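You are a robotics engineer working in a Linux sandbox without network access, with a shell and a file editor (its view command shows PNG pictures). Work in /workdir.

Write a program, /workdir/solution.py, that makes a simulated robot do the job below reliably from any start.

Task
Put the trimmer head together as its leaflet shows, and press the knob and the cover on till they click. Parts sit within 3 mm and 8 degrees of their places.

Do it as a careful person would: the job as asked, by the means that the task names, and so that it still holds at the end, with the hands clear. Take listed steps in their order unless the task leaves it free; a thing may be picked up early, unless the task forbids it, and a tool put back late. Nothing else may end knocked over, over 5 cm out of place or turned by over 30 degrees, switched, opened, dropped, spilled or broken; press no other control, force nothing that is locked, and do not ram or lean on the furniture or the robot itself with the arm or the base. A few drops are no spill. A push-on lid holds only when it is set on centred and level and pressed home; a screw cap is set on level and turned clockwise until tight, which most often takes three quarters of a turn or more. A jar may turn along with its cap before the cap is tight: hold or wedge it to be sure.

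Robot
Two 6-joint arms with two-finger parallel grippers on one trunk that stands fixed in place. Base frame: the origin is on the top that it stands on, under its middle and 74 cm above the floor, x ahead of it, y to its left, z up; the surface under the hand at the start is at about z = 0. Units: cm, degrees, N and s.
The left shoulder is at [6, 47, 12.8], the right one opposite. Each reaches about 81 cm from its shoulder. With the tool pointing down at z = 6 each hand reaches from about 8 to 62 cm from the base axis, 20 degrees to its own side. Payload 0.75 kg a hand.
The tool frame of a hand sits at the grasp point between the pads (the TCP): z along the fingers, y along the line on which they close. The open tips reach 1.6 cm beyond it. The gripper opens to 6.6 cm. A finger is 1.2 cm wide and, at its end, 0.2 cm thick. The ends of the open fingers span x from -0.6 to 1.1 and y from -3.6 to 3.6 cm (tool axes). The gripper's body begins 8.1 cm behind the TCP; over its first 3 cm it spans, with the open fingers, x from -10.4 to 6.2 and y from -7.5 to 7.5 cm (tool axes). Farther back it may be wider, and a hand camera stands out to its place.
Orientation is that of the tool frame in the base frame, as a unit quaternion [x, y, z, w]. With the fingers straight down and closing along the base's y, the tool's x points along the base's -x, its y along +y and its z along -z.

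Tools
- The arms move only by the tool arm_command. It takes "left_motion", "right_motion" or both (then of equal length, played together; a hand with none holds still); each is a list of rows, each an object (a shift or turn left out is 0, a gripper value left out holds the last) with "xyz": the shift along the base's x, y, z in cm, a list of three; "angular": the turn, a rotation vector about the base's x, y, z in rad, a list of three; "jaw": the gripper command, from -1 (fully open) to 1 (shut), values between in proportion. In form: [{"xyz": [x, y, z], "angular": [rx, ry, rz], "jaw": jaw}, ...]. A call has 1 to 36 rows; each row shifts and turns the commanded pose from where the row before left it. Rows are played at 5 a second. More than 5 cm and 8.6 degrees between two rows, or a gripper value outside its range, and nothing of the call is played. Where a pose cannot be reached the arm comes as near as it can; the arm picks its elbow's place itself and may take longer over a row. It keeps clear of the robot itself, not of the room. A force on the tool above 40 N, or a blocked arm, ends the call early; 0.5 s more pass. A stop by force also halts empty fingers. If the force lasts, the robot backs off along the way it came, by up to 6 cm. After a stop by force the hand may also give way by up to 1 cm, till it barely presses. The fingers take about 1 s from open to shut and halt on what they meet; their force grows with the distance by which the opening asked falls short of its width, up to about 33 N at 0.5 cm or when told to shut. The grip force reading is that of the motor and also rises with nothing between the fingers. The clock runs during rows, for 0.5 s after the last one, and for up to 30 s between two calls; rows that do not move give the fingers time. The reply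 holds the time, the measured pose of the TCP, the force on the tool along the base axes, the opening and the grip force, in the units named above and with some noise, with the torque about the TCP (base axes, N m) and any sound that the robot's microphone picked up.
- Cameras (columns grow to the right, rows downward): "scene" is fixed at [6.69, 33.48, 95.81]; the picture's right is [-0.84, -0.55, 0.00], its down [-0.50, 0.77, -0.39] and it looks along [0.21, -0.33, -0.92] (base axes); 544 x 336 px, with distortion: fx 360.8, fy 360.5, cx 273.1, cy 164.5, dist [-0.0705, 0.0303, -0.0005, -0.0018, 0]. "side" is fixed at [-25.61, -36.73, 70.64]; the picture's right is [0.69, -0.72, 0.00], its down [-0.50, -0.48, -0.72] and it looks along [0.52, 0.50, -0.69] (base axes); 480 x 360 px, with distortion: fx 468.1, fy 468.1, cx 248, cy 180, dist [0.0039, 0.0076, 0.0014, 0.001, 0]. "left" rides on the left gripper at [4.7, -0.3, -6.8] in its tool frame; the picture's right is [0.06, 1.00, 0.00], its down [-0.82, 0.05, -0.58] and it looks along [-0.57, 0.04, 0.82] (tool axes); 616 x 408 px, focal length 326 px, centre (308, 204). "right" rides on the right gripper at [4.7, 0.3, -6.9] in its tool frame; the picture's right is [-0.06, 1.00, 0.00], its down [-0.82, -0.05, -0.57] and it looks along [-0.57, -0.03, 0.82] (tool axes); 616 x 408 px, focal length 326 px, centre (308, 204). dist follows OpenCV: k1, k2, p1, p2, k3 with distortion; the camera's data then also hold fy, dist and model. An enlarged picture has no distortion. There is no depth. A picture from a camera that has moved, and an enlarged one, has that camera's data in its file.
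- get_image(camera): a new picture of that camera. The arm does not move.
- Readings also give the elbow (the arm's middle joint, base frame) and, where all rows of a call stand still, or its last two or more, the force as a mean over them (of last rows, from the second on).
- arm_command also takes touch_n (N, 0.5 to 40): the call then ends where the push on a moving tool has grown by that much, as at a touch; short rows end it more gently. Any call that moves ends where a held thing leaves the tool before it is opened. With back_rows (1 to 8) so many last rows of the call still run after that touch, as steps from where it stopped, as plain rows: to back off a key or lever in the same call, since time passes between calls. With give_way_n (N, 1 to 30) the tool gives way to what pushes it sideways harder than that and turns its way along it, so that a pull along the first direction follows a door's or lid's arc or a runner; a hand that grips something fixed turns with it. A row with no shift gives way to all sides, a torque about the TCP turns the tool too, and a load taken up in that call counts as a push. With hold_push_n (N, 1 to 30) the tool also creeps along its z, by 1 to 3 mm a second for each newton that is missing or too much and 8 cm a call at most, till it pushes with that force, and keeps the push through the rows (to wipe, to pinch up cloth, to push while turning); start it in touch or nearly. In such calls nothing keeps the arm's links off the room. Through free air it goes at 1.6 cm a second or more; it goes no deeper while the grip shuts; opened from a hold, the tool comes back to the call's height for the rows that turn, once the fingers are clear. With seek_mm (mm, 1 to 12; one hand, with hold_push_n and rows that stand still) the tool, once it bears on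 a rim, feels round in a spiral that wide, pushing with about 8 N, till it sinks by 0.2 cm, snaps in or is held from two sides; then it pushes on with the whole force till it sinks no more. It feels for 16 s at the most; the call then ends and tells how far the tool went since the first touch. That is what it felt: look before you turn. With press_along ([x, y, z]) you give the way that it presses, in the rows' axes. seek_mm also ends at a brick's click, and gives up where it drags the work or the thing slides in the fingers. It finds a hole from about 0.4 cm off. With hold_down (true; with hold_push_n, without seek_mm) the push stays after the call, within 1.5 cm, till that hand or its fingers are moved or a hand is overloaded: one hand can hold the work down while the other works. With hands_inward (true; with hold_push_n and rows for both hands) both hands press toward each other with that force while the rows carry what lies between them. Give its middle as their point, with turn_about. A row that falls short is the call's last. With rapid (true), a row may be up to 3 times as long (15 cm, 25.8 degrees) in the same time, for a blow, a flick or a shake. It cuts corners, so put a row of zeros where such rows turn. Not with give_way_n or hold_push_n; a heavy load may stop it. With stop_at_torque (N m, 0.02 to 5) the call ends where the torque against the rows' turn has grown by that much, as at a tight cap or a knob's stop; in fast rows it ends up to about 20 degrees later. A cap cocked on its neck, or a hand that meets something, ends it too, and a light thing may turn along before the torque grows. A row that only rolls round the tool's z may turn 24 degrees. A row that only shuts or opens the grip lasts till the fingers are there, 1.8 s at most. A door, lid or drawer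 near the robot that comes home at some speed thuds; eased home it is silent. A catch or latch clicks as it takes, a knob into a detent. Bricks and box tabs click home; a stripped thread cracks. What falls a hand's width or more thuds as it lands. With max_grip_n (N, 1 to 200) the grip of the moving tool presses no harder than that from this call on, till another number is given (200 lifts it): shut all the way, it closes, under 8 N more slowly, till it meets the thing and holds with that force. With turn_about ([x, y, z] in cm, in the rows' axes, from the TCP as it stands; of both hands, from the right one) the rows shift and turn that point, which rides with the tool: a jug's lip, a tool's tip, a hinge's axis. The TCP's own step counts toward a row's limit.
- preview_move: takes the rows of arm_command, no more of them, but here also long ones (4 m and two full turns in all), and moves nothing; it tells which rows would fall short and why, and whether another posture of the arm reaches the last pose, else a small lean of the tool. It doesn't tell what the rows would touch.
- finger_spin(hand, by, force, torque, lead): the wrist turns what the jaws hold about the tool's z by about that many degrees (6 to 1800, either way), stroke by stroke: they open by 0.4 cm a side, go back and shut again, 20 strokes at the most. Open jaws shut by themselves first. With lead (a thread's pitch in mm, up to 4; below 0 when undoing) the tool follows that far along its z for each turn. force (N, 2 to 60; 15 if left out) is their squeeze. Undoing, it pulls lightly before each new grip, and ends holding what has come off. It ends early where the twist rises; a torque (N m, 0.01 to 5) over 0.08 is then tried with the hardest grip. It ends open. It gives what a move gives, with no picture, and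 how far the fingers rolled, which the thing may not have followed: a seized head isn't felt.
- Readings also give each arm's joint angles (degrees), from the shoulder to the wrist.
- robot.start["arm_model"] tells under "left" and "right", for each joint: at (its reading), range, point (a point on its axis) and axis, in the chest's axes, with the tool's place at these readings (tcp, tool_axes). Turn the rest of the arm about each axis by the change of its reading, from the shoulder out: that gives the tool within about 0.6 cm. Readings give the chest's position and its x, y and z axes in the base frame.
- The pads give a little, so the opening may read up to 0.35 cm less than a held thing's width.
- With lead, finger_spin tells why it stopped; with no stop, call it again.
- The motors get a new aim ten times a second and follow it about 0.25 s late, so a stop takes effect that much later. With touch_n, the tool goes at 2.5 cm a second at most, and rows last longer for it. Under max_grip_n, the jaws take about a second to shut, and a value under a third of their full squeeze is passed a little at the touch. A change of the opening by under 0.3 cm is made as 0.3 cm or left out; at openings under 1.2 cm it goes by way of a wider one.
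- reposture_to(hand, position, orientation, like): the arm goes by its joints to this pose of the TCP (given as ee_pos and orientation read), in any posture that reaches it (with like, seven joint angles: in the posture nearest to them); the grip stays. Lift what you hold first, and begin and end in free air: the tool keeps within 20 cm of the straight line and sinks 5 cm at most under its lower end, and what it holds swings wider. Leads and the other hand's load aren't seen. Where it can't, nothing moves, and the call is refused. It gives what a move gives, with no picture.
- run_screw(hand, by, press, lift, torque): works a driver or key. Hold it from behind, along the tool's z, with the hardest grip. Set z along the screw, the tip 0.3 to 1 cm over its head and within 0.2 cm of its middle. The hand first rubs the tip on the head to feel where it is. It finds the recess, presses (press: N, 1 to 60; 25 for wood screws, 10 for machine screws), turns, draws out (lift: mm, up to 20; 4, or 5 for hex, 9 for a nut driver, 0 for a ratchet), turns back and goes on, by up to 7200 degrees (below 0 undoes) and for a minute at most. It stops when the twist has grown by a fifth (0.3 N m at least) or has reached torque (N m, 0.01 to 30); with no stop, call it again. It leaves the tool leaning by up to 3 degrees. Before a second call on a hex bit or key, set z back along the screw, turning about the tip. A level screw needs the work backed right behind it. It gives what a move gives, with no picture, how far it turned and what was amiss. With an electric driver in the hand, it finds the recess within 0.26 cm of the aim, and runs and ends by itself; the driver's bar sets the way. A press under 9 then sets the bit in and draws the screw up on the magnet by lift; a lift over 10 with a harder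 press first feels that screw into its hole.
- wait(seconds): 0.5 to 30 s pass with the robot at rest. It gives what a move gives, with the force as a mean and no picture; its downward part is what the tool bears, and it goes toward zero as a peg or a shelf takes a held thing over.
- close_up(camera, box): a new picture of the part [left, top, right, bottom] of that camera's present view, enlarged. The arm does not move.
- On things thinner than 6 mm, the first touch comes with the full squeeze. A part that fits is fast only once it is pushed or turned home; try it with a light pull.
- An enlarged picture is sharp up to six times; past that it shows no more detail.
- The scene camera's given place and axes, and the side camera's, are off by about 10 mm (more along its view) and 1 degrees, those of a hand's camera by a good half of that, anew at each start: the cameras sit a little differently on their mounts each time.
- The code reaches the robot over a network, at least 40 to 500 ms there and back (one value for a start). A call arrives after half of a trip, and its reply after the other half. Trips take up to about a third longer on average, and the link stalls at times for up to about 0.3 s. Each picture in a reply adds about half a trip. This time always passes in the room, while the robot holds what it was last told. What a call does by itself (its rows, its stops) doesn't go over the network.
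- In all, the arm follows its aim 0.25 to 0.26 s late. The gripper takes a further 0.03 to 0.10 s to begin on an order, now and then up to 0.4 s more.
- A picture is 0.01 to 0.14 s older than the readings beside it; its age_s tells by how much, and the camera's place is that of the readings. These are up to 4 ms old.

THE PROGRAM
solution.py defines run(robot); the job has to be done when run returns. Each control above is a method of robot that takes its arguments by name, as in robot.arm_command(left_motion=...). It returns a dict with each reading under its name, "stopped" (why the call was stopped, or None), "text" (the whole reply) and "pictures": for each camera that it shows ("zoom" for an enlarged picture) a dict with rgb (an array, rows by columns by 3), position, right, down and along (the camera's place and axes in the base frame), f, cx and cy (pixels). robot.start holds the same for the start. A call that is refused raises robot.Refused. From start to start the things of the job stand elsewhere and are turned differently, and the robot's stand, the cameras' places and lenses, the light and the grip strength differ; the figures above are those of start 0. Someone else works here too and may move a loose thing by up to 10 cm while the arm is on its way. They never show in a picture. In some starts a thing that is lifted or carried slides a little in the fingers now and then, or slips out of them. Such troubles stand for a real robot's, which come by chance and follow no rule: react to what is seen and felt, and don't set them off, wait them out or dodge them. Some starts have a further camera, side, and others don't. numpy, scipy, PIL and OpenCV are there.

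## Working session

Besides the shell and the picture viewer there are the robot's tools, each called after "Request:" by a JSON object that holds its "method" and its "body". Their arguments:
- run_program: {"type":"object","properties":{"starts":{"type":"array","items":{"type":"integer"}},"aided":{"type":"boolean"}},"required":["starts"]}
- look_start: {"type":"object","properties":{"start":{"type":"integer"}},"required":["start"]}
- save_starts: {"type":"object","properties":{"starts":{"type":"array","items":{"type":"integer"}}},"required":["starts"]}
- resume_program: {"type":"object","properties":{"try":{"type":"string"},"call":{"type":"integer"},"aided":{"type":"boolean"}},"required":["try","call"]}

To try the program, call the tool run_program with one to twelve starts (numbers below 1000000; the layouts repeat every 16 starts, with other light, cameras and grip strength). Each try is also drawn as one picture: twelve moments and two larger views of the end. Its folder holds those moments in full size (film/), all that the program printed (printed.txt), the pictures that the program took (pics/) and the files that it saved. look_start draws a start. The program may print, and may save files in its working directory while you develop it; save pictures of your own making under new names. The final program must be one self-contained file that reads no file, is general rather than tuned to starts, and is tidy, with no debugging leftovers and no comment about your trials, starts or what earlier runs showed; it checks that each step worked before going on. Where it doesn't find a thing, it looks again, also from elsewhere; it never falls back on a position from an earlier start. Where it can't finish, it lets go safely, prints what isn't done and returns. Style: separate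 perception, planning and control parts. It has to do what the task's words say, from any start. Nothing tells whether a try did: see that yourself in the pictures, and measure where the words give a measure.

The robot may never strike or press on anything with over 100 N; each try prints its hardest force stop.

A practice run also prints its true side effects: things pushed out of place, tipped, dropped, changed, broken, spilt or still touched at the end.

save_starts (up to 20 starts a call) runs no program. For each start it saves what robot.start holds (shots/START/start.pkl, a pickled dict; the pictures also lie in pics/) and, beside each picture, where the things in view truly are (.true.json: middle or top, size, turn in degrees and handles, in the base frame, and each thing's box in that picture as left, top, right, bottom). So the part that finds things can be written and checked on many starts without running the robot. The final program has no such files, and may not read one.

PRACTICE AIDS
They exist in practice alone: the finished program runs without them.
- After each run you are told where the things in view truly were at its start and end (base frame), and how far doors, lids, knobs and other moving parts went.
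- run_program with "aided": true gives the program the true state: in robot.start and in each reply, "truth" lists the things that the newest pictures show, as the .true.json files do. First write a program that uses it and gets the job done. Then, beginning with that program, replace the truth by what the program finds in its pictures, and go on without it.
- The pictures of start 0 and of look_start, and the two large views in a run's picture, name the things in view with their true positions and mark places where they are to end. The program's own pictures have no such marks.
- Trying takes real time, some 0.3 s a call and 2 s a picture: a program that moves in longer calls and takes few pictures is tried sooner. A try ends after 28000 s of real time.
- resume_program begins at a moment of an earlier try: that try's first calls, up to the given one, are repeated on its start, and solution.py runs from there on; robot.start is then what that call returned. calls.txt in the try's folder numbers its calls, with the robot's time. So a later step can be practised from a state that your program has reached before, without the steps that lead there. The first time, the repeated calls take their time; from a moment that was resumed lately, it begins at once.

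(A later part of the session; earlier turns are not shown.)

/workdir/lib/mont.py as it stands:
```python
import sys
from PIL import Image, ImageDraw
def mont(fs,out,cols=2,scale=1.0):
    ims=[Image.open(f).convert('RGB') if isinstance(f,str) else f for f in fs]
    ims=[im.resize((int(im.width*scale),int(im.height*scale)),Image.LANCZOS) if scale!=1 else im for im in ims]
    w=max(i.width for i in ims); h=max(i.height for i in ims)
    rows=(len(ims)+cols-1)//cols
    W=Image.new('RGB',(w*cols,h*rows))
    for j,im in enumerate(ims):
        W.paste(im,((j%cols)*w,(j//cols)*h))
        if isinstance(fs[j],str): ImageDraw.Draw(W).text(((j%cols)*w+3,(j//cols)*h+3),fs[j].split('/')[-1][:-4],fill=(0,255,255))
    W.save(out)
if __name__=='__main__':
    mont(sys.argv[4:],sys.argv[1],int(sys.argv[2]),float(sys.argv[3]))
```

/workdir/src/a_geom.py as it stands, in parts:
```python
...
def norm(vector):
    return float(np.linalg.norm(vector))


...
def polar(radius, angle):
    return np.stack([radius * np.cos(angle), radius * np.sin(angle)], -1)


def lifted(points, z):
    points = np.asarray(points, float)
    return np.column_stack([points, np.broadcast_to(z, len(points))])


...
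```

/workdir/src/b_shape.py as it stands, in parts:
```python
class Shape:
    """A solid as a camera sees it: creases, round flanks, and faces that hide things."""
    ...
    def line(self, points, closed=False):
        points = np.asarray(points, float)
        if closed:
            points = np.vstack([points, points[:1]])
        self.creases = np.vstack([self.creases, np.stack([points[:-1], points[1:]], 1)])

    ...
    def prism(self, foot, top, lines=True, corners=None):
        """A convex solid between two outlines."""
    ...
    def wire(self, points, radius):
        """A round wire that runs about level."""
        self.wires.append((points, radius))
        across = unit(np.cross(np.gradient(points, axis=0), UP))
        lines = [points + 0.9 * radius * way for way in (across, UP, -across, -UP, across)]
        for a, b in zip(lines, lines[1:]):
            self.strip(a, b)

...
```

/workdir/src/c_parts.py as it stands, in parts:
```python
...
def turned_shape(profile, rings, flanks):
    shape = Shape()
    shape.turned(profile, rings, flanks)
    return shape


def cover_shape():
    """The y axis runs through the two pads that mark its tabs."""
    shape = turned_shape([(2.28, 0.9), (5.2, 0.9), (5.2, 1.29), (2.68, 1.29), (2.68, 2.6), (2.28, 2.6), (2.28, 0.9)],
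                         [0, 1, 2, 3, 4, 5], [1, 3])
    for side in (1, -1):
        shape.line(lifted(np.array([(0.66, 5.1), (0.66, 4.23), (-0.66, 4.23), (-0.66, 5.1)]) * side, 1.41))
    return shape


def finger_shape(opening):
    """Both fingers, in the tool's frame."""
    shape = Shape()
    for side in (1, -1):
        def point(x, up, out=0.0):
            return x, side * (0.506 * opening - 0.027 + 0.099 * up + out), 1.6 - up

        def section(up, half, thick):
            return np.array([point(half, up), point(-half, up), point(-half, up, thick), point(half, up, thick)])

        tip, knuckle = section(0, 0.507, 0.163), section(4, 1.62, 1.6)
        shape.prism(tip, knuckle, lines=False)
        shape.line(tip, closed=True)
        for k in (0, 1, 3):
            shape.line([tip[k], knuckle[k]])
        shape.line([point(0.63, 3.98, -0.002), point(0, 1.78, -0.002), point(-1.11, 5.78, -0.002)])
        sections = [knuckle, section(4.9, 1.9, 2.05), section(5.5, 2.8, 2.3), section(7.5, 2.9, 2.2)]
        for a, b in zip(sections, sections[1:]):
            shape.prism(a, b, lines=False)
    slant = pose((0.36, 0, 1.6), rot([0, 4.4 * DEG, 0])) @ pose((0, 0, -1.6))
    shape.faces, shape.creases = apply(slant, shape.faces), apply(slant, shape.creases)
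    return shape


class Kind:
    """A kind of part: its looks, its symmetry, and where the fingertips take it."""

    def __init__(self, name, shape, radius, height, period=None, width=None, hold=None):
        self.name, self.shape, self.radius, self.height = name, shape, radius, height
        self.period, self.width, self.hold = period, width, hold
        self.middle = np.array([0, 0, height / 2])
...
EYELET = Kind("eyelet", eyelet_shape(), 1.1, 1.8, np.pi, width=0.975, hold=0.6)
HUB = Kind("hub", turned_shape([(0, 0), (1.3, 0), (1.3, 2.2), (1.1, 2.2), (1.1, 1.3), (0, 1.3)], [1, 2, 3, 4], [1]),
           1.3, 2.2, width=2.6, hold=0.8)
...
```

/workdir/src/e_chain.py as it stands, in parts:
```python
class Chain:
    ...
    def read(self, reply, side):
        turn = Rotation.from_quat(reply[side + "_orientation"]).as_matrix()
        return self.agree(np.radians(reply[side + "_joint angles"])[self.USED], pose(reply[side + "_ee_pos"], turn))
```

```bash
cd /workdir && cat src/f_survey.py src/g_sight.py src/h_arm.py
```

```text
class Stay:
    """A part for as long as it rests in one place."""

    def __init__(self, place, flat=True):
        self.place, self.flat = place, flat

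    def prior(self):
        """The pose that it is expected in, and how closely."""
        level = upright(*self.place[:2, 3], 0, yaw_of(self.place))
        return level, np.array([3, 3, 0.01, 0.001, 0.001, 1] if self.flat else [3, 3, 1, 0.2, 0.2, 1])


class Calibration:
    """How one arm and its camera differ from what the readings tell."""

    SPREAD = np.r_[np.radians([1.5, 0.7, 0.7, 3, 3, 3]), [0.25] * 3, [0.4 * DEG] * 3, [0.5] * 3, [0.5 * DEG] * 3]

    def __init__(self, chain, mount):
        self.chain, self.given_mount = chain, mount
        self.set(np.zeros(18))

    def set(self, values):
        self.values, self.zeros = values, values[:6]
        foot = pose(self.chain.shoulder)
        self.stand = foot @ twist(values[6:12]) @ inv(foot)
        self.mount = self.given_mount @ twist(values[12:])

    def tool(self, angles):
        return self.stand @ self.chain.at(angles + self.zeros)

    def angles(self, tool):
        """The readings at which the tool truly has a pose, or None."""
        angles = self.chain.solve(inv(self.stand) @ tool)
        return None if angles is None else angles - self.zeros

    def eye(self, angles):
        """The camera's pose, and its twist in the base frame for each calibration value."""
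        tool, points, axes = self.chain.forward(angles + self.zeros)
        eye = self.stand @ tool @ self.mount
        joints = adjoint(self.stand) @ np.vstack([np.cross(points, axes).T, axes.T])
        return eye, np.hstack([joints, adjoint(pose(self.chain.shoulder)), adjoint(eye)])


class Survey:
    """Adjusts the arms' calibrations and the parts' poses to all that the hand cameras have seen."""

    FLOOR = np.diag(np.r_[[0.03] * 3, [0.003] * 3] ** 2)

    def __init__(self, calibrations):
        self.calibrations, self.sightings = calibrations, []

    def add(self, calibration, angles, fit, stay=None):
        """Takes in a sighting of a resting part or, with no stay, of the hand's own fingers."""
        weight = np.linalg.inv(np.linalg.inv(fit.information) + self.FLOOR * (1 if stay else 3))
        self.sightings.append((calibration, angles, fit.place, weight, stay))
        self.adjust()

    def adjust(self, rounds=3):
        stays = list(dict.fromkeys(s[4] for s in self.sightings if s[4]))
        first = 18 * len(self.calibrations)
        slots = {c: np.arange(18) + 18 * k for k, c in enumerate(self.calibrations)}
        slots.update({s: np.arange(6) + first + 6 * k for k, s in enumerate(stays)})
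        for _ in range(rounds):
            priors = [(-c.values, c.SPREAD) for c in self.calibrations]
            priors += [(untwist(inv(s.place) @ s.prior()[0]), s.prior()[1]) for s in stays]
            misses, spreads = map(np.concatenate, zip(*priors))
            stiffness, pull = np.diag(spreads ** -2.0), misses * spreads ** -2.0
            for calibration, angles, seen, weight, stay in self.sightings:
                if stay:
                    eye, motion = calibration.eye(angles)
                    miss = untwist(inv(stay.place) @ eye @ seen)
                    jacobian = np.hstack([-adjoint(inv(stay.place)) @ motion, np.eye(6)])
                    index = np.r_[slots[calibration], slots[stay]]
                else:
                    miss = untwist(calibration.mount @ seen)
                    jacobian, index = -adjoint(calibration.mount), slots[calibration][12:]
                weighted = jacobian.T @ weight / (1 + miss @ weight @ miss / 40)
                stiffness[np.ix_(index, index)] += weighted @ jacobian
                pull[index] += weighted @ miss
            step = np.linalg.solve(stiffness, pull)
            for calibration in self.calibrations:
                calibration.set(calibration.values + step[slots[calibration]])
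            for stay in stays:
                stay.place = stay.place @ twist(step[slots[stay]])


class Sight:
    """What a hand's camera shows while the arm rests."""

    def __init__(self, arm):
        self.arm, self.calibration = arm, arm.calibration
        self.wide = Picture(arm.robot.get_image(camera=arm.side)["pictures"][arm.side])
        self.angles = arm.chain.agree(arm.angles, self.wide.told @ inv(self.calibration.given_mount))
        self.fingers = finger_shape(arm.opening)

    @property
    def eye(self):
        return self.calibration.tool(self.angles) @ self.calibration.mount

    def screens(self, others=()):
        """The faces that may hide things: the fingers, and other parts given as (kind, pose)."""
        faces = [apply(inv(self.calibration.mount), self.fingers.faces)]
        return np.vstack(faces + [apply(inv(self.eye) @ place, kind.shape.faces) for kind, place in others])

    def close_up(self, point, radius):
        """An enlarged picture of a ball, or the wide one if that shows it as well."""
        centre = apply(inv(self.eye), point)
        return enlarged(self.arm.robot, self.arm.side, self.wide, centre, radius)

    def fit_fingers(self):
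        told = inv(self.calibration.given_mount)
        shifts = [(x, y, z) for x in (-0.8, 0, 0.8) for y in (-0.5, 0, 0.5) for z in (-0.9, -0.3, 0.3, 0.9)]
        found = search(self.wide, self.fingers, [told @ pose(shift) for shift in shifts], 14)
        fits = [fit_edges([self.wide], self.fingers, place, told, [1, 1, 1, 0.02, 0.02, 0.02], sigmas=(5, 3, 2, 1.2))
                for _, place in found[:6]]
        return max(fits, key=lambda fit: fit.share)

    def find(self, kind, guesses, doubt, spread, others=(), tries=3):
        """Looks for a part within `doubt` cm of guessed poses; `spread` is how sure their other values are."""
        middle = apply(guesses[0], kind.middle)
        picture = self.close_up(middle, np.hypot(kind.radius, kind.height / 2) + doubt)
        eye, screens = self.eye, self.screens(others)
        reach = doubt * picture.focal[0] / norm(middle - eye[:3, 3]) + 4
        fits = []
        for _, place in search(picture, kind.shape, [inv(eye) @ g for g in guesses], reach, screens)[:tries]:
            prior = min((inv(eye) @ g for g in guesses), key=lambda g: norm(gap(g, place)[3:]))
            fits.append(fit_edges([picture], kind.shape, place, prior, spread, screens, (5, 3, 2, 1.2)))
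        self.last = picture
        return max(fits, key=lambda fit: fit.share, default=None)


def enlarged(robot, camera, wide, centre, radius):
    """An enlarged picture of a ball given in the camera's frame, or the wide one if that shows it as well."""
    half = radius * wide.focal[0] / max(centre[2], 1) * norm(centre) / max(centre[2], 1)
    share = max(2 * half / wide.size[1], 1 / 6)
    if share > 0.85:
        return wide
    size = wide.size * share
    corner = np.clip(wide.project(centre) - size / 2, 0, wide.size - size)
    box = [int(round(value)) for value in (*corner, *(corner + size))]
    return Picture(robot.close_up(camera=camera, box=box)["pictures"]["zoom"])


# ----------------------------------------------------------------------------
# Control
# ----------------------------------------------------------------------------

TIP = np.array([0.33, 0, 1.6])


def hand_down(yaw, lean=(0, 0)):
    """The tool's axes with the fingers down, turned by yaw, and then leant about the base's x and y."""
    return rot([*lean, 0]) @ rot(UP * yaw) @ np.diag([-1.0, 1, -1])


class Arm:
    """Moves one arm so that its tool truly gets where it should, in spite of the joints' friction."""

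    LAG = np.radians([0.27, 0.52, 0.3, 0, 0, 0])
    GRAIN = np.radians([0.2, 0.25, 0.25, 0, 0, 0])
    LOW, HIGH = np.radians([-50, -60, 26, -80, 20, -168]), np.radians([74, 67, 168, 80, 122, 168])
    FLICK = np.radians([0, 0, 0, 0, 0, 1.5])

    def __init__(self, robot, side):
        self.robot, self.side = robot, side
        self.chain = Chain(robot.start, side)
        self.take(robot.start)
        self.bias = np.zeros(6)
        self.aim = self.angles + self.sag(self.angles)
        if tilt_of(self.chain.at(self.angles) @ pose(turn=hand_down(0))) < 3 * DEG:
            level = pose(self.chain.at(self.aim)[:3, 3], hand_down(yaw_of(self.chain.at(self.aim)[:3, :3] @ hand_down(0))))
            self.aim = self.chain.solve(level)
        told = Picture(robot.start["pictures"][side]).told
        self.calibration = Calibration(self.chain, inv(self.chain.at(self.angles)) @ told)

    def take(self, reply):
        self.reply, self.angles = reply, self.chain.read(reply, self.side)
        self.opening = reply[self.side + "_gripper_width"]

    @property
    def tool(self):
        return self.calibration.tool(self.angles)

    def sag(self, angles):
        """How far the aim must lie above the joints to bear the arm's weight."""
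        reach = 30.6 * np.sin(angles[1] + 0.195) + 30 * np.sin(angles[1] + angles[2])
        return self.bias + np.radians([0, -0.021 * reach, -0.5, 0, 0, 0])

    def angles_for(self, tool):
        """The joint angles for a pose, if it lies well within the arm's range."""
        angles = self.calibration.angles(tool)
        return angles if angles is not None and (self.LOW < angles).all() and (angles < self.HIGH).all() else None

    def play(self, aims, opening=None, **options):
        """Sends joint aims as rows; tells whether they all ran."""
        rows = []
        for aim in aims:
            step = gap(self.chain.at(self.aim), self.chain.at(aim))
            pieces = int(max(norm(step[:3]) / 4.9, norm(step[3:]) / 0.145)) + 1
            rows += [{"xyz": (step[:3] / pieces).tolist(), "angular": (step[3:] / pieces).tolist()}] * pieces
            self.aim = aim
        if opening is not None:
            rows[0] = dict(rows[0], jaw=float(np.clip(1 - opening / 3.3, -1, 1)))
        for first in range(0, len(rows), 36):
            self.take(self.robot.arm_command(**{self.side + "_motion": rows[first:first + 36]}, **options))
            if self.reply["stopped"] or "out of reach" in self.reply["text"]:
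                self.aim = self.angles + self.sag(self.angles)
                return False
        return True

    def follow(self, path, opening=None, **options):
        """Takes the joints along a path, each led by as much as its friction holds it back."""
        before = self.angles
        steps = np.diff([before, *path], axis=0)
        ways = np.sign(steps) * (np.abs(steps).sum(0) > self.GRAIN)
        aims = [angles + self.sag(angles) + self.LAG * way for angles, way in zip(path, ways)]
        if not self.play(aims + [aims[-1] + self.FLICK, aims[-1]], opening, **options):
            return False
        gain = np.r_[0.5 * np.abs(ways[-1, :3]), 0.3, 0.3, 0.3]
        self.bias = self.bias + gain * np.clip(path[-1] - self.angles, -DEG, DEG)
        return True

    def line(self, target, pace=3.5):
        """Joint angles along a straight way to a pose, easing out at its end."""
        start, goal = self.tool, self.calibration.angles(target)
        swing = max(norm(gap(start, target)[3:]), np.abs(goal - self.angles).max())
        count = int(1.3 * max(norm(target[:3, 3] - start[:3, 3]) / pace, swing / 0.12)) + 1
        path = []
        for share in np.sin(np.arange(1, count + 1) / count * np.pi / 2):
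            blend = self.angles + share * (goal - self.angles)
            place = start[:3, 3] + share * (target[:3, 3] - start[:3, 3])
            angles = self.calibration.angles(pose(place, self.calibration.tool(blend)[:3, :3]))
            path.append(blend if angles is None else blend + wrap(angles - blend))
        return path

    def go(self, target, pace=3.5, opening=None):
        return self.follow(self.line(target, pace), opening)

    def trimmed(self, target, point):
        """Angles for a pose, with the wrist making up for steps too small for the large joints."""
        goal = self.calibration.angles(target)
        stuck = np.where(np.abs(goal - self.angles) > self.GRAIN, 0, self.angles - goal)
        jacobian = self.chain.jacobian(goal, point)[[0, 1, 5]]
        return goal + stuck - np.r_[0, 0, 0, np.linalg.lstsq(jacobian[:, 3:], jacobian @ stuck, rcond=None)[0]]

    def miss(self, target, point):
        return apply(target, point) - apply(self.tool, point)

    def settle(self, target, point=TIP, within=0.08, height=0.3, tries=8):
        """Corrects till a point of the tool is where the pose has it."""
        for _ in range(tries):
            miss = self.miss(target, point)
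            if norm(miss[:2]) < within and abs(miss[2]) < height:
                return True
            self.follow([self.trimmed(target, point)] * 2)
        return False

    def jaws(self, opening, force=None):
        self.play([self.aim] * 6, opening, **({"max_grip_n": force} if force else {}))
```

```bash
cd /workdir && cat exp/log.py exp/base.py exp/show.py lib/dev.py tmp/r1.py
```

```text
import pickle
np.set_printoptions(precision=2, suppress=True, linewidth=170)
class Logged:
    def __init__(s, robot):
        s._r = robot; s.start = robot.start; s.Refused = robot.Refused; s.tag = ''
        s.log = [dict(name='start', kw={}, r={k: v for k, v in robot.start.items() if k != 'pictures'}, pics=robot.start.get('pictures'), tag='')]
    def __getattr__(s, name):
        f = getattr(s._r, name)
        def call(**kw):
            r = f(**kw)
            s.log.append(dict(name=name, kw=kw, r={k: v for k, v in r.items() if k != 'pictures'}, pics=r.get('pictures'), tag=s.tag))
            return r
        return call
    def save(s, **more):
        pickle.dump(s.log, open('log.pkl', 'wb'))
        if more: pickle.dump(more, open('more.pkl', 'wb'))
NAMES={'housing':'trimmer head housing','eyelet':'line eyelet','hub':'drive hub','spring':'bump spring','spool':'wound spool','knob':'bump knob','cover':'spool cover'}
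class X:
    def __init__(s,robot):
        s.robot=Logged(robot); s.arms={k:Arm(s.robot,k) for k in('left','right')}; s.sv=Survey([a.calibration for a in s.arms.values()]); s.keep=[]
        for a in s.arms.values(): s.sv.add(a.calibration,None,Sight(a).fit_fingers())
        for a in s.arms.values(): s.park(a)
    def park(s,a):
        T=a.tool; T[2,3]=max(T[2,3],18); a.go(T); a.go(pose((30,47*np.sign(a.chain.shoulder[1]),25),hand_down(0)),4.5)
    def truth(s,kind):
        r=s.robot.get_image(camera='scene')
        return [upright(*t['centre'][:2],t['centre'][2]-kind.height/2,t['yaw']*DEG) for t in r['truth'] if t['name']==NAMES[kind.name]]
    def outlook(s,a,pt,dist,yaw,lean=(0,0),beta=25):
        R=hand_down(yaw,lean); return pose(pt-R@(a.calibration.mount[:3,3]+dist*np.array([-np.sin(beta*DEG),0,np.cos(beta*DEG)])),R)
    def home_yaw(s,a,pt): d=pt[:2]-a.chain.shoulder[:2]; return np.arctan2(d[1],d[0])
    def calibrate(s,a,W):
        stay=W if isinstance(W,Stay) else Stay(W); pt=apply(stay.place,HOUSING.middle); y0=s.home_yaw(a,pt); fw=polar(1,y0); out=np.array([fw[1],-fw[0]]); n=0
        for yaw,lean,d in((0,(0,0),24),(-1.1,out*.3,20),(1.1,fw*.25+out*.1,20),(-.3,-fw*.25+out*.1,20),(0.3,(0,0),18)):
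            T=s.outlook(a,pt,d,y0+yaw,lean)
            if a.angles_for(T) is None: print('skip view'); continue
            a.go(T); S=Sight(a); g=stay.place
            f=S.find(HOUSING,[pose((0,0,z))@g@upright(0,0,0,y) for z in((-1,0,1) if n<2 else (0,)) for y in((-.07,0,.07) if n<2 else (0,))],4 if n<2 else 1.5,[3,3,3,.1,.1,.1]); n+=1
            print(a.side,'cal',round(f.share,2),gap(stay.place,S.eye@f.place))
            if f.share>0.65: s.sv.add(a.calibration,S.angles,f,stay)
        print(a.side,a.calibration.zeros/DEG); return stay
    def see(s,a,kind,W,doubt=1.2,yaws=(0,),others=()):
        S=Sight(a); f=S.find(kind,[W@upright(0,0,0,y) for y in yaws],doubt,[2,2,.03,.003,.003,.15 if kind.period else .001],others); P=S.eye@f.place
        s.keep.append(dict(tag=s.robot.tag,kind=kind.name,pic=dict(rgb=S.last.rgb,f=S.last.focal[0],cx=S.last.centre[0]+.5,cy=S.last.centre[1]+.5,position=np.zeros(3),right=[1,0,0],down=[0,1,0],along=[0,0,1]),place=f.place,eye=S.eye,screens=S.screens(others),share=f.share))
        print('  see',kind.name,round(f.share,2),f.count,gap(W,P)[:3],gap(W,P)[3:]/DEG); return P
    def pick(s,a,kind,W,yaw=None,force=15):
        s.robot.tag='pick '+kind.name
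        pt=apply(W,kind.middle); y0=s.home_yaw(a,pt) if yaw is None else yaw
        if kind is EYELET: y0=y0+wrap(yaw_of(W)+np.pi/2-y0,np.pi)
        if kind is COVER: y0=y0+wrap(yaw_of(W)-y0,np.pi)
        def grasp(W,up=0): 
            R=hand_down(y0 if kind is not EYELET else y0+wrap(yaw_of(W)+np.pi/2-y0,np.pi)); return pose(W[:3,3]*(1,1,0)+UP*(kind.hold+up)-R@TIP,R)
        op=min(6.6,kind.width+2.0)
        a.go(grasp(W,9),opening=6.6); W=s.see(a,kind,W,1.5)
        a.go(grasp(W,kind.height-kind.hold+1.2),1.5,opening=op); a.settle(grasp(W,kind.height-kind.hold+1.2),within=.15); W=s.see(a,kind,W,.5)
        a.go(grasp(W),0.7); print('  down miss',a.miss(grasp(W),TIP)); a.settle(grasp(W),within=.1); W=s.see(a,kind,W,.4)
        a.jaws(0,force); print('  width',a.opening,a.reply[a.side+'_gripper_force'],a.miss(grasp(W),TIP)); W=s.see(a,kind,W,.4)
        hold=inv(a.tool)@W; print('  hold',hold[:3,3]); a.go(grasp(W,8),1.5); s.see(a,kind,a.tool@hold,.4); return hold,W
    def put(s,a,hold,W,kind):
        T=W@inv(hold); a.go(pose((0,0,6))@T); a.go(pose((0,0,.6))@T,1); a.go(pose((0,0,-.1))@T,.3); a.jaws(min(6.6,kind.width+1.5)); a.go(pose((0,0,8))@T,1.5)
    def save(s,**kw): s.robot.save(keep=s.keep,**kw)
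def run(robot):
    x=X(robot); L,R=x.arms['left'],x.arms['right']; shown=[]
    try:
        st=x.calibrate(L,x.truth(HOUSING)[0]); x.park(L); x.calibrate(R,st); x.park(R)
        for kind in(HUB,HUB,EYELET,SPRING):
            W=min(x.truth(kind),key=lambda w:w[1,3]); a,b=(L,R) if W[1,3]>-5 else (R,L); sg=1 if a is L else -1
            hold,W=x.pick(a,kind,W)
            P=np.array([31,sg*6.,20]); y=x.home_yaw(b,P); fw=polar(1,y); out=np.array([fw[1],-fw[0]]); ya=x.home_yaw(a,P)
            Rb=hand_down(y,out*55*DEG)
            for k,(lean,dy) in enumerate((((0,0),0),(-out*1.1,0),(out*.5,0))):
                Ra=hand_down(y+np.pi*(1 if wrap(ya-y)>0 else -1)+dy*sg,lean); T=pose(P-Ra@apply(hold,kind.middle),Ra)
                if a.angles_for(T) is None: print('cannot',k,a.calibration.angles(T)/DEG); continue
                a.go(T)
                if k==0: b.go(pose(P-Rb@(b.calibration.mount[:3,3]+22*b.calibration.mount[:3,2]),Rb))
                S=Sight(b); Wp=a.tool@hold; pic=S.close_up(apply(Wp,kind.middle),kind.radius+1.2)
                shown.append(dict(kind=kind.name,rgb=pic.rgb,f=pic.focal[0],c=pic.centre+.5,place=inv(S.eye)@Wp,tool=inv(S.eye)@a.tool,w=a.opening))
            x.park(b); x.put(a,hold,W,kind); x.park(a)
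    finally: x.save(shown=shown)
import sys,glob,pickle,json,os
sys.path.insert(0,'/workdir/lib')
from PIL import Image, ImageDraw
from mont import mont
for f in sorted(glob.glob('/workdir/src/*.py')):
    exec(compile(open(f).read(),f,'exec'))
np.set_printoptions(precision=3,suppress=True,linewidth=170)
def overlay(pic,items,label='',crop=None,scale=1):
    im=Image.fromarray(pic.rgb)
    if scale!=1: im=im.resize((im.width*scale,im.height*scale),Image.BICUBIC)
    d=ImageDraw.Draw(im)
    for shape,place,screens in items:
        o=Outline(pic,shape,place,screens,spacing=5/scale)
        if not len(o): continue
        o.search(5); m,t=o.misses(place,1.2)
        for (u,v),w in zip((o.pixels+.5)*scale-.5,t):
            d.point([(round(u),round(v)),(round(u)+1,round(v))],fill=(0,255,0) if w>0.4 else (255,0,255))
    if crop is not None: im=im.crop([c*scale for c in crop]); d=ImageDraw.Draw(im)
    d.text((3,14),label,fill=(0,255,255))
    return im
def lastrun(): return sorted(glob.glob('/workdir/runs/*'))[-1]
def rundir(n): return glob.glob(f'/workdir/runs/{n:03d}_*')[0] if isinstance(n,int) else '/workdir/runs/'+n
def views(n):
    """groups of pictures taken from one spot in an experiment log"""
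    L=pickle.load(open(rundir(n)+'/log.pkl','rb')); out=[]; st=None; cur=None; truth=None
    for e in L:
        if 'left_ee_pos' in e['r']: st=e['r']; cur=None
        if e['name'] in('get_image','close_up'):
            cam=e['kw']['camera']; p=Picture(list(e['pics'].values())[0])
            if cur is None or cur['cam']!=cam:
                cur=dict(cam=cam,pics=[],st=st,tag=e.get('tag',''),start=L[0]['r'],truth=e['r'].get('truth')); out.append(cur)
            cur['pics'].append(p)
    return out
def bundle(make,params,items,free,rounds=(3,2,1.2,1.0,1.0),verbose=True):
    """items: dicts with pics, place, screens. Fits shape parameters and the poses."""
    params=dict(params); free=list(free); p0=np.array([params[k] for k in free])
    for sigma in rounds:
        cache={}
        def get(kw):
            key=str(kw)
            if key not in cache: cache[key]=(make(**params,**kw),[make(**{**params,k:params[k]+1e-3},**kw) for k in free])
            return cache[key]
        outs=[]
        for it in items:
            os_=[]
            for p in it['pics']:
                shape,shapes=get(getattr(p,'kw',{}))
                eye=inv(it['place'])[:3,3]; s0=shape.segments(eye); ds=[(s.segments(eye)-s0)/1e-3 for s in shapes]
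                o=Outline(p,shape,it['place'],it.get('screens'),spacing=3)
                if not len(o): continue
                o.search(3*sigma+2); o.base=o.points.copy()
                o.D=np.stack([d[o.index,0]*(1-o.share)+d[o.index,1]*o.share for d in ds],-1); os_.append(o)
            outs.append(os_)
        x=np.zeros(len(free)); n=len(free)
        for _ in range(12):
            N=n+6*len(items); H=np.eye(N)*1e-1; g=np.zeros(N); H[:n,:n]+=np.eye(n)*30; g[:n]+=30*(p0-np.array([params[k] for k in free])-x)
            for i,(it,os_) in enumerate(zip(items,outs)):
                idx=np.r_[np.arange(n),n+6*i+np.arange(6)]
                if 'spread' in it:
                    S=np.diag(1/np.array(it['spread'])**2); H[np.ix_(idx[n:],idx[n:])]+=S; g[idx[n:]]+=S@untwist(inv(it['place'])@it['prior'])
                for o in os_:
                    o.points=o.base+o.D@x
                    m,t=o.misses(it['place'],sigma); J=o.jacobian(it['place'])
                    J=np.column_stack([np.einsum('ij,ijk->ik',J[:,:3],o.D),J])
                    H[np.ix_(idx,idx)]+=(J.T*t)@J; g[idx]+=(J.T*t)@m
            d=np.linalg.solve(H,g)*1.3; x+=d[:n]
            for i,it in enumerate(items): it['place']=it['place']@twist(d[n+6*i:n+6*i+6])
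        for k,v in zip(free,x): params[k]+=v
    sd=np.sqrt(np.diag(np.linalg.inv(H)))[:n]
    for it,os_ in zip(items,outs):
        it['share']=np.concatenate([o.misses(it['place'],1.2)[1] for o in os_]).mean() if os_ else 0
    if verbose:
        print('  '.join(f'{k}={params[k]:.3f}({s*1000:.0f})' for k,s in zip(free,sd))); print('shares',np.round([it['share'] for it in items],2))
    return params
def plot(series,xl=None,yl=None,size=(380,280),title='',lines=False):
    im=Image.new('RGB',size,'white'); d=ImageDraw.Draw(im); X=np.concatenate([np.ravel(s[0]) for s in series]); Y=np.concatenate([np.ravel(s[1]) for s in series])
    xl=xl or (X.min(),X.max()+1e-9); yl=yl or (Y.min(),Y.max()+1e-9)
    f=lambda x,y:(30+(x-xl[0])/(xl[1]-xl[0])*(size[0]-40),size[1]-20-(y-yl[0])/(yl[1]-yl[0])*(size[1]-35))
    def ticks(l):
        s=10**np.floor(np.log10((l[1]-l[0])/4)); s*=[k for k in(1,2,5,10) if (l[1]-l[0])/(s*k)<=9][0]; return np.arange(np.ceil(l[0]/s)*s,l[1],s)
    for t in ticks(xl): d.line([f(t,yl[0]),f(t,yl[1])],fill=(120,)*3 if abs(t)<1e-9 else (220,)*3); d.text((f(t,yl[0])[0]-8,size[1]-16),'%.3g'%round(t,6),fill='black')
    for t in ticks(yl): d.line([f(xl[0],t),f(xl[1],t)],fill=(120,)*3 if abs(t)<1e-9 else (220,)*3); d.text((1,f(0,t)[1]-5),'%.3g'%round(t,6),fill='black')
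    for s,c in zip(series,['red','green','blue','orange','purple','black','cyan']*9):
        P=[f(x,y) for x,y in zip(np.ravel(s[0]),np.ravel(s[1]))]
        if lines: d.line(P,fill=c)
        for u,v in P: d.ellipse([u-1,v-1,u+1,v+1],fill=c)
    d.text((40,1),title,fill='black'); return im
def sheet(ims,cols,path='/workdir/tmp/m.png'):
    w=max(i.width for i in ims); h=max(i.height for i in ims); out=Image.new('RGB',(w*cols,h*-(-len(ims)//cols)))
    for k,i in enumerate(ims): out.paste(i,(k%cols*w,k//cols*h))
    out.save(path)
KINDS={k.name:k for k in(HOUSING,EYELET,HUB,SPRING,SPOOL,KNOB,COVER)}
def aspic(rgb,f,c): return Picture(dict(rgb=rgb,f=f,cx=c[0],cy=c[1],position=np.zeros(3),right=[1,0,0],down=[0,1,0],along=[0,0,1]))
def more(run=None): return pickle.load(open((lastrun() if run is None else rundir(run))+'/more.pkl','rb'))
def kept(K,cols=3,path='/workdir/tmp/m.png',scale=1.0,marks=True):
    ims=[overlay(Picture(k['pic']),[(KINDS[k['kind']].shape,k['place'],k['screens'])] if marks else [],f"{k['tag']} {k['kind']} {k['share']:.2f}") for k in K]
    sheet([i.resize((int(i.width*scale),int(i.height*scale)),Image.LANCZOS) for i in ims],cols,path)
exec(open('/workdir/lib/dev.py').read())
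def items(kind,shown=True):
    out=[]
    for run in(14,15):
        m=more(run)
        for k in m['keep']:
            if k['kind']==kind and k['share']>0.5:
                W=k['eye']@k['place']; z=W[2,3]
                if z<1: pr=inv(k['eye'])@upright(*W[:2,3],0,yaw_of(W)); out.append(dict(pics=[Picture(k['pic'])],place=pr,prior=pr,spread=[1,1,.02,.002,.002,.3 if kind in('eyelet','cover','spring') else .001],screens=k['screens']))
        for s in m['shown'] if shown else []:
            if s['kind']==kind:
                p=aspic(s['rgb'],s['f'],s['c']); scr=apply(s['tool'],finger_shape(s['w']).faces); pl=s['place']
                out.append(dict(pics=[p],place=pl,prior=pl,spread=[.12,.12,.12,.02,.02,.1 if kind in('eyelet','cover','spring') else .001],screens=scr,shown=True))
    return out
def go(kind,make,P,free=None,shown=True,yaws=(0,)):
    its=items(kind,shown); S=make(**P)
    for it in its:
        c=search(it['pics'][0],S,[it['prior']@upright(0,0,0,y) for y in yaws],25,it['screens'])[:4]
        fs=[]
        for _,pl in c:
            pr=min((it['prior']@upright(0,0,0,y) for y in yaws),key=lambda g:norm(gap(g,pl)[3:])); fs.append((fit_edges(it['pics'],S,pl,pr,it['spread'],it['screens'],(4,2.5,1.5)),pr))
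        f,pr=max(fs,key=lambda f:f[0].share); it['place']=f.place; it['prior']=pr
    P=bundle(make,P,its,free or list(P),rounds=(2.5,2,1.5,1.2,1,1)); S=make(**P)
    sel=[i for i in its if not i.get('shown')][:3]+[i for i in its if i.get('shown')][:3]
    return [overlay(i['pics'][0],[(S,i['place'],i['screens'])],f"{i['share']:.2f}") for i in sel]
def hub(R,H,ri,rc,cz,fz): return turned_shape([(0,0),(R,0),(R,H),(rc,H),(ri,cz),(ri,fz),(0,fz)],[1,2,3,4,5],[1])
def knob(R,fz,r,cz,rt,H,rb): return turned_shape([(0,1.7),(rb,1.7),(rb,0),(R,0),(R,fz),(r,fz),(r,cz),(rt,H),(0,H)],[2,3,4,5,6,7],[3,5,6])
def spool(R,z1,rl,z2,z3,r,cz,rt,H,rb,rb2,zb): return turned_shape([(0,3),(rb2,3),(rb2,zb),(rb,0),(R,0),(R,z1),(rl,z1),(rl,z2),(R,z2),(R,z3),(r,z3),(r,cz),(rt,H),(0,H)],[2,3,4,5,8,9,10,11,12],[4,8,10])
def cover(R,z0,z1,ro,ri,H,zi,pw,p0,p1,pz,tw,t0,t1,tz):
    s=turned_shape([(ri,zi),(R-.3,zi),(R-.3,z0),(R,z0),(R,z1),(ro,z1),(ro,H),(ri,H),(ri,zi)],[0,3,4,5,6,7],[3,5])
    for side in(1,-1):
        s.line(lifted(np.array([(pw,p1),(pw,p0),(-pw,p0),(-pw,p1)])*side,pz))
        a=np.linspace(-1,1,5)*tw/5.2+np.pi/2; o=np.vstack([polar(t1,a),polar(t0,a[::-1])])*side; s.prism(lifted(o,0),lifted(o,tz),lines=False); s.line(lifted(o,0),closed=True)
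        for k in(0,4,5,9): s.line([[*o[k],0],[*o[k],tz]])
    return s
def spring(R,w,z0,z1,t1,hand=1):
    t=np.arange(73)/12; s=Shape(); s.wire(lifted(polar(R,hand*t*2*np.pi),np.interp(t,[0,t1,6-t1,6],[z0,z1,2.6-z1,2.6-z0])),w); return s
if __name__=='__main__':
    ims=[]
    ims+=go('hub',hub,dict(R=1.3,H=2.2,ri=1.05,rc=1.14,cz=2.1,fz=1.45))
    ims+=go('knob',knob,dict(R=2.6,fz=.15,r=2.2,cz=2.45,rt=2.03,H=2.8,rb=1.8))
    sheet(ims,3); ims=[]
    ims+=go('spool',spool,dict(R=4.15,z1=.25,rl=3.8,z2=2.35,z3=2.58,r=1.7,cz=4.1,rt=1.55,H=4.3,rb=1.5,rb2=1.35,zb=.15))
    ims+=go('cover',cover,dict(R=5.2,z0=.9,z1=1.3,ro=2.68,ri=2.28,H=2.6,zi=1.1,pw=.66,p0=4.23,p1=5.1,pz=1.41,tw=1.0,t0=4.85,t1=5.25,tz=.9))
    sheet(ims,3,'tmp/m2.png')
    for hand in(1,-1):
        ims=go('spring',spring,dict(R=.89,w=.11,z0=.11,z1=.22,t1=.78,hand=hand),free=['R','w','z0','z1','t1'],yaws=np.arange(12)*30*DEG); sheet(ims,3,f'tmp/m3_{hand}.png')
```

View /workdir/start0/pics/000_scene.png

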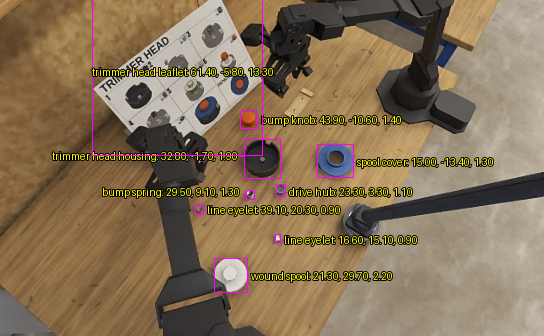

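View /workdir/start0/pics/000_side.png

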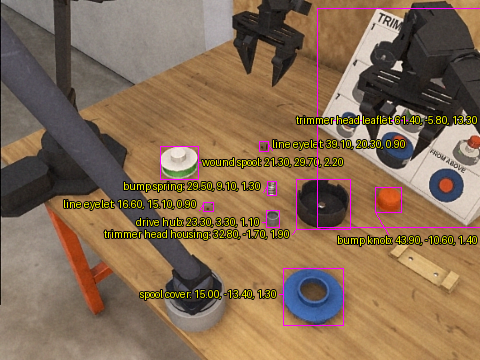

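```bash
cd /workdir && ls runs/ && ls runs/$(ls runs | tail -1) && python3 - <<'E'
import json,glob
for s in range(16):
    t=json.load(open(sorted(glob.glob(f'shots/{s}/pics/*scene*.true.json')+glob.glob(f'shots/{s}/*scene*.true.json'))[0]))
    if s==0: print(json.dumps(t)[:2500])
E
```

```text
002_start9
003_start0
004_start0
005_start0
006_start0
007_start0
008_start0
009_start0
010_start0
010_start14
010_start8
011_start7
012_start7
013_start7
014_start8
015_start0
calls.txt
film
film.png
log.pkl
more.pkl
pics
printed.txt
solution.py
{"time_s": 0.0, "things": [{"name": "trimmer head housing", "centre": [32.8, -1.7, 1.9], "size": [10.1, 10.4, 3.8], "yaw": -78.0, "tilt": 0, "foot_top_z": [0.0, 3.8], "box": [244, 139, 280, 178]}, {"name": "line eyelet", "centre": [39.1, 20.3, 0.9], "size": [1.0, 2.0, 1.8], "yaw": 9.0, "tilt": 0, "foot_top_z": [0.0, 1.8], "box": [195, 204, 203, 214]}, {"name": "line eyelet", "centre": [16.6, 15.1, 0.9], "size": [1.0, 2.0, 1.8], "yaw": -136.0, "tilt": 0, "foot_top_z": [0.0, 1.8], "box": [275, 234, 280, 242]}, {"name": "drive hub", "centre": [23.3, 3.3, 1.1], "size": [2.6, 2.6, 2.2], "yaw": 161.0, "tilt": 0, "foot_top_z": [0.0, 2.2], "box": [276, 184, 285, 196]}, {"name": "bump spring", "centre": [29.5, 9.1, 1.3], "size": [2.0, 2.0, 2.6], "yaw": 8.0, "tilt": 0, "foot_top_z": [0.0, 2.6], "box": [246, 190, 254, 199]}, {"name": "wound spool", "centre": [21.3, 29.7, 2.2], "size": [8.3, 8.3, 4.3], "yaw": -94.0, "tilt": 0, "foot_top_z": [0.0, 4.3], "box": [214, 258, 247, 292]}, {"name": "bump knob", "centre": [43.9, -10.6, 1.4], "size": [5.2, 5.2, 2.8], "yaw": -23.0, "tilt": 0, "foot_top_z": [0.0, 2.8], "box": [240, 111, 257, 128]}, {"name": "spool cover", "centre": [15.0, -13.4, 1.3], "size": [10.4, 10.4, 2.6], "yaw": -38.0, "tilt": 0, "foot_top_z":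 [0.0, 2.6], "box": [317, 144, 353, 177]}, {"name": "trimmer head leaflet", "centre": [61.4, -5.8, 13.3], "size": [42.0, 19.3, 26.5], "yaw": -98.0, "tilt": 0, "foot_top_z": [0.0, 26.5], "box": [92, -7, 262, 155]}]}
```

```bash
cd /workdir && python3 - <<'E'
import re
s=open('src/c_parts.py').read()
a=s.index('def cover_shape'); b=s.index('def finger_shape')
s=s[:a]+'''def cover_shape():
    """The y axis runs through the two tabs and the pads that mark them."""
    shape = turned_shape([(2.305, 1.1), (4.9, 1.1), (4.9, 0.8), (5.2, 0.8), (5.2, 1.28), (2.7, 1.28), (2.7, 2.58),
                          (2.305, 2.58), (2.305, 1.1)], [0, 3, 4, 5, 6, 7], [3, 5])
    arc = np.linspace(-0.193, 0.193, 5) + np.pi / 2
    for side in (1, -1):
        shape.line(lifted(np.array([(0.67, 5.1), (0.67, 4.27), (-0.67, 4.27), (-0.67, 5.1)]) * side, 1.32))
        tab = np.vstack([polar(5.2, arc), polar(4.84, arc[::-1])]) * side
        shape.prism(lifted(tab, 0), lifted(tab, 0.8), lines=False)
        shape.line(lifted(tab, 0), closed=True)
        for k in (0, 4, 5, 9):
            shape.line([[*tab[k], 0], [*tab[k], 0.8]])
    return shape


def spring_shape():
    shape, turns = Shape(), np.arange(73) / 12
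    heights = np.interp(turns, [0, 0.917, 5.083, 6], [0.122, 0.305, 2.295, 2.478])
    shape.wire(lifted(polar(0.896, turns * 2 * np.pi), heights), 0.101)
    return shape


def hub_shape():
    return turned_shape([(0, 0), (1.3, 0), (1.3, 2.18), (1.14, 2.18), (1.054, 2.11), (1.054, 1.41), (0, 1.41)],
                        [1, 2, 3, 4, 5], [1])


def spool_shape():
    return turned_shape([(0, 3), (1.364, 3), (1.364, 0.16), (1.51, 0), (4.15, 0), (4.15, 0.32), (3.8, 0.32), (3.8, 2.3),
                         (4.15, 2.3), (4.15, 2.61), (1.7, 2.61), (1.7, 4.17), (1.55, 4.32), (0, 4.32)],
                        [2, 3, 4, 5, 8, 9, 10, 11, 12], [4, 8, 10])


def knob_shape():
    return turned_shape([(0, 1.7), (1.75, 1.7), (1.75, 0), (2.6, 0), (2.6, 0.19), (2.2, 0.19), (2.2, 2.3), (2.046, 2.62),
                         (1.2, 2.76), (0, 2.8)], [3, 4, 5, 7], [3, 5, 6])


'''+s[b:]
a=s.index('HUB = Kind')
s=s[:a]+'''HUB = Kind("hub", hub_shape(), 1.3, 2.2, width=2.6, hold=0.8)
SPRING = Kind("spring", spring_shape(), 1.0, 2.6, 2 * np.pi, width=2.0, hold=1.3)
SPOOL = Kind("spool", spool_shape(), 4.15, 4.3, width=3.4, hold=2.9)
KNOB = Kind("knob", knob_shape(), 2.6, 2.8, width=4.4, hold=0.9)
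COVER = Kind("cover", cover_shape(), 5.2, 2.6, np.pi, width=5.4, hold=1.6)
'''
open('src/c_parts.py','w').write(s)
E
python3 - <<'E'
import json,glob,numpy as np
S={'L':np.array([6,47]),'R':np.array([6,-47])}
for s in range(16):
    t=json.load(open(sorted(glob.glob(f'/workdir/shots/{s}/pics/*scene*.true.json')+glob.glob(f'/workdir/shots/{s}/*scene*.true.json'))[0]))['things']
    out=f'{s:2d} '
    for e in t:
        c=np.array(e['centre'][:2]); n=e['name'].split()[-1]
        if n=='leaflet': continue
        out+=f"{n[:4]}({c[0]:.0f},{c[1]:.0f})[{np.linalg.norm(c-S['L']):.0f}/{np.linalg.norm(c-S['R']):.0f}] "
        if n=='housing':
            y=np.radians(e['yaw']); d=4.85*np.array([np.cos(y),np.sin(y)])
            out+='y%d slots '%e['yaw']+' '.join(f"{np.linalg.norm(c+k*d-S['L']):.0f}/{np.linalg.norm(c+k*d-S['R']):.0f}" for k in(1,-1))+' | '
    print(out)
E
```

```text
 0 hous(33,-2)[56/53] y-78 slots 60/49 51/56 | eyel(39,20)[43/75] eyel(17,15)[34/63] hub(23,3)[47/53] spri(30,9)[45/61] spoo(21,30)[23/78] knob(44,-11)[69/53] cove(15,-13)[61/35] 
 1 hous(43,-3)[62/57] y-144 slots 62/52 62/62 | eyel(48,16)[52/76] eyel(44,12)[52/70] hub(26,27)[29/76] spri(26,12)[40/63] spoo(15,8)[40/56] knob(19,-10)[59/39] cove(44,-20)[77/47] 
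 2 hous(28,14)[39/65] y107 slots 35/69 44/61 | eyel(37,15)[45/69] eyel(17,12)[36/60] hub(9,10)[37/57] spri(39,19)[44/74] spoo(24,32)[24/81] knob(12,-4)[51/43] cove(37,-4)[60/53] 
 3 hous(41,-5)[62/55] y178 slots 60/52 65/58 | eyel(23,-9)[59/41] eyel(36,5)[51/60] hub(43,27)[42/83] spri(49,7)[59/69] spoo(27,18)[36/68] knob(42,-42)[96/36] cove(38,-19)[73/42] 
 4 hous(29,-3)[55/50] y167 slots 52/49 58/51 | eyel(39,3)[55/60] eyel(17,1)[47/49] hub(38,-3)[59/55] spri(32,19)[38/71] spoo(22,33)[21/82] knob(18,-19)[67/31] cove(53,-20)[82/54] 
 5 hous(25,-1)[52/49] y-89 slots 56/45 47/54 | eyel(7,34)[13/81] eyel(21,30)[23/78] hub(15,13)[35/60] spri(23,10)[40/59] spoo(31,20)[37/71] knob(9,-4)[51/43] cove(28,-16)[67/38] 
 6 hous(32,13)[43/65] y171 slots 40/64 47/67 | eyel(23,-1)[51/49] eyel(15,10)[38/58] hub(11,-2)[49/46] spri(10,6)[41/54] spoo(23,28)[26/77] knob(30,1)[52/54] cove(27,-24)[75/31] 
 7 hous(37,24)[38/77] y-48 slots 43/75 34/79 | eyel(17,10)[39/58] eyel(22,23)[29/72] hub(44,6)[56/65] spri(34,11)[45/64] spoo(22,40)[18/88] knob(32,2)[52/56] cove(29,-22)[73/34] 
 8 hous(32,1)[53/55] y97 slots 48/59 57/51 | eyel(33,29)[33/81] eyel(24,12)[39/62] hub(22,-2)[51/48] spri(22,5)[45/54] spoo(42,18)[47/74] knob(27,-15)[65/38] cove(40,-14)[70/47] 
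 9 hous(17,-6)[54/42] y37 slots 52/46 57/39 | eyel(25,23)[31/72] eyel(12,-17)[65/31] hub(23,5)[46/54] spri(28,-21)[72/34] spoo(8,18)[29/65] knob(20,-18)[67/32] cove(3,-30)[77/17] spoo(59,34)[55/97] 
10 hous(29,11)[43/62] y-78 slots 47/58 38/67 | eyel(20,10)[39/59] eyel(39,28)[38/82] hub(28,21)[35/71] spri(16,1)[47/49] spoo(20,37)[17/85] knob(39,-9)[65/50] cove(25,-24)[74/30] 
11 hous(26,7)[45/57] y-32 slots 49/57 41/59 | eyel(11,30)[18/77] eyel(36,27)[36/80] hub(22,31)[23/80] spri(46,0)[61/62] spoo(42,44)[36/98] knob(21,-10)[59/40] cove(44,-18)[75/48] 
12 hous(34,4)[51/58] y-91 slots 55/54 47/63 | eyel(28,-11)[62/42] eyel(18,14)[35/62] hub(14,19)[29/67] spri(32,-6)[60/48] spoo(24,29)[25/79] knob(12,-12)[59/35] cove(50,-24)[83/50] 
13 hous(38,20)[42/74] y-102 slots 44/69 39/79 | eyel(33,11)[45/64] eyel(36,31)[34/84] hub(15,7)[41/55] spri(39,4)[54/61] spoo(24,34)[22/83] knob(25,24)[30/73] cove(36,-8)[62/49] 
14 hous(33,-1)[55/53] y166 slots 52/52 59/55 | eyel(17,-9)[57/40] eyel(41,38)[36/92] hub(18,8)[41/56] spri(31,36)[27/87] spoo(37,26)[37/80] knob(29,11)[43/63] cove(27,-25)[75/30] 
15 hous(17,-9)[57/39] y174 slots 56/39 59/40 | eyel(34,-4)[58/51] eyel(31,-10)[63/44] hub(11,21)[26/69] spri(24,25)[29/74] spoo(24,14)[38/64] knob(5,12)[35/59] cove(6,-29)[76/18] 
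```

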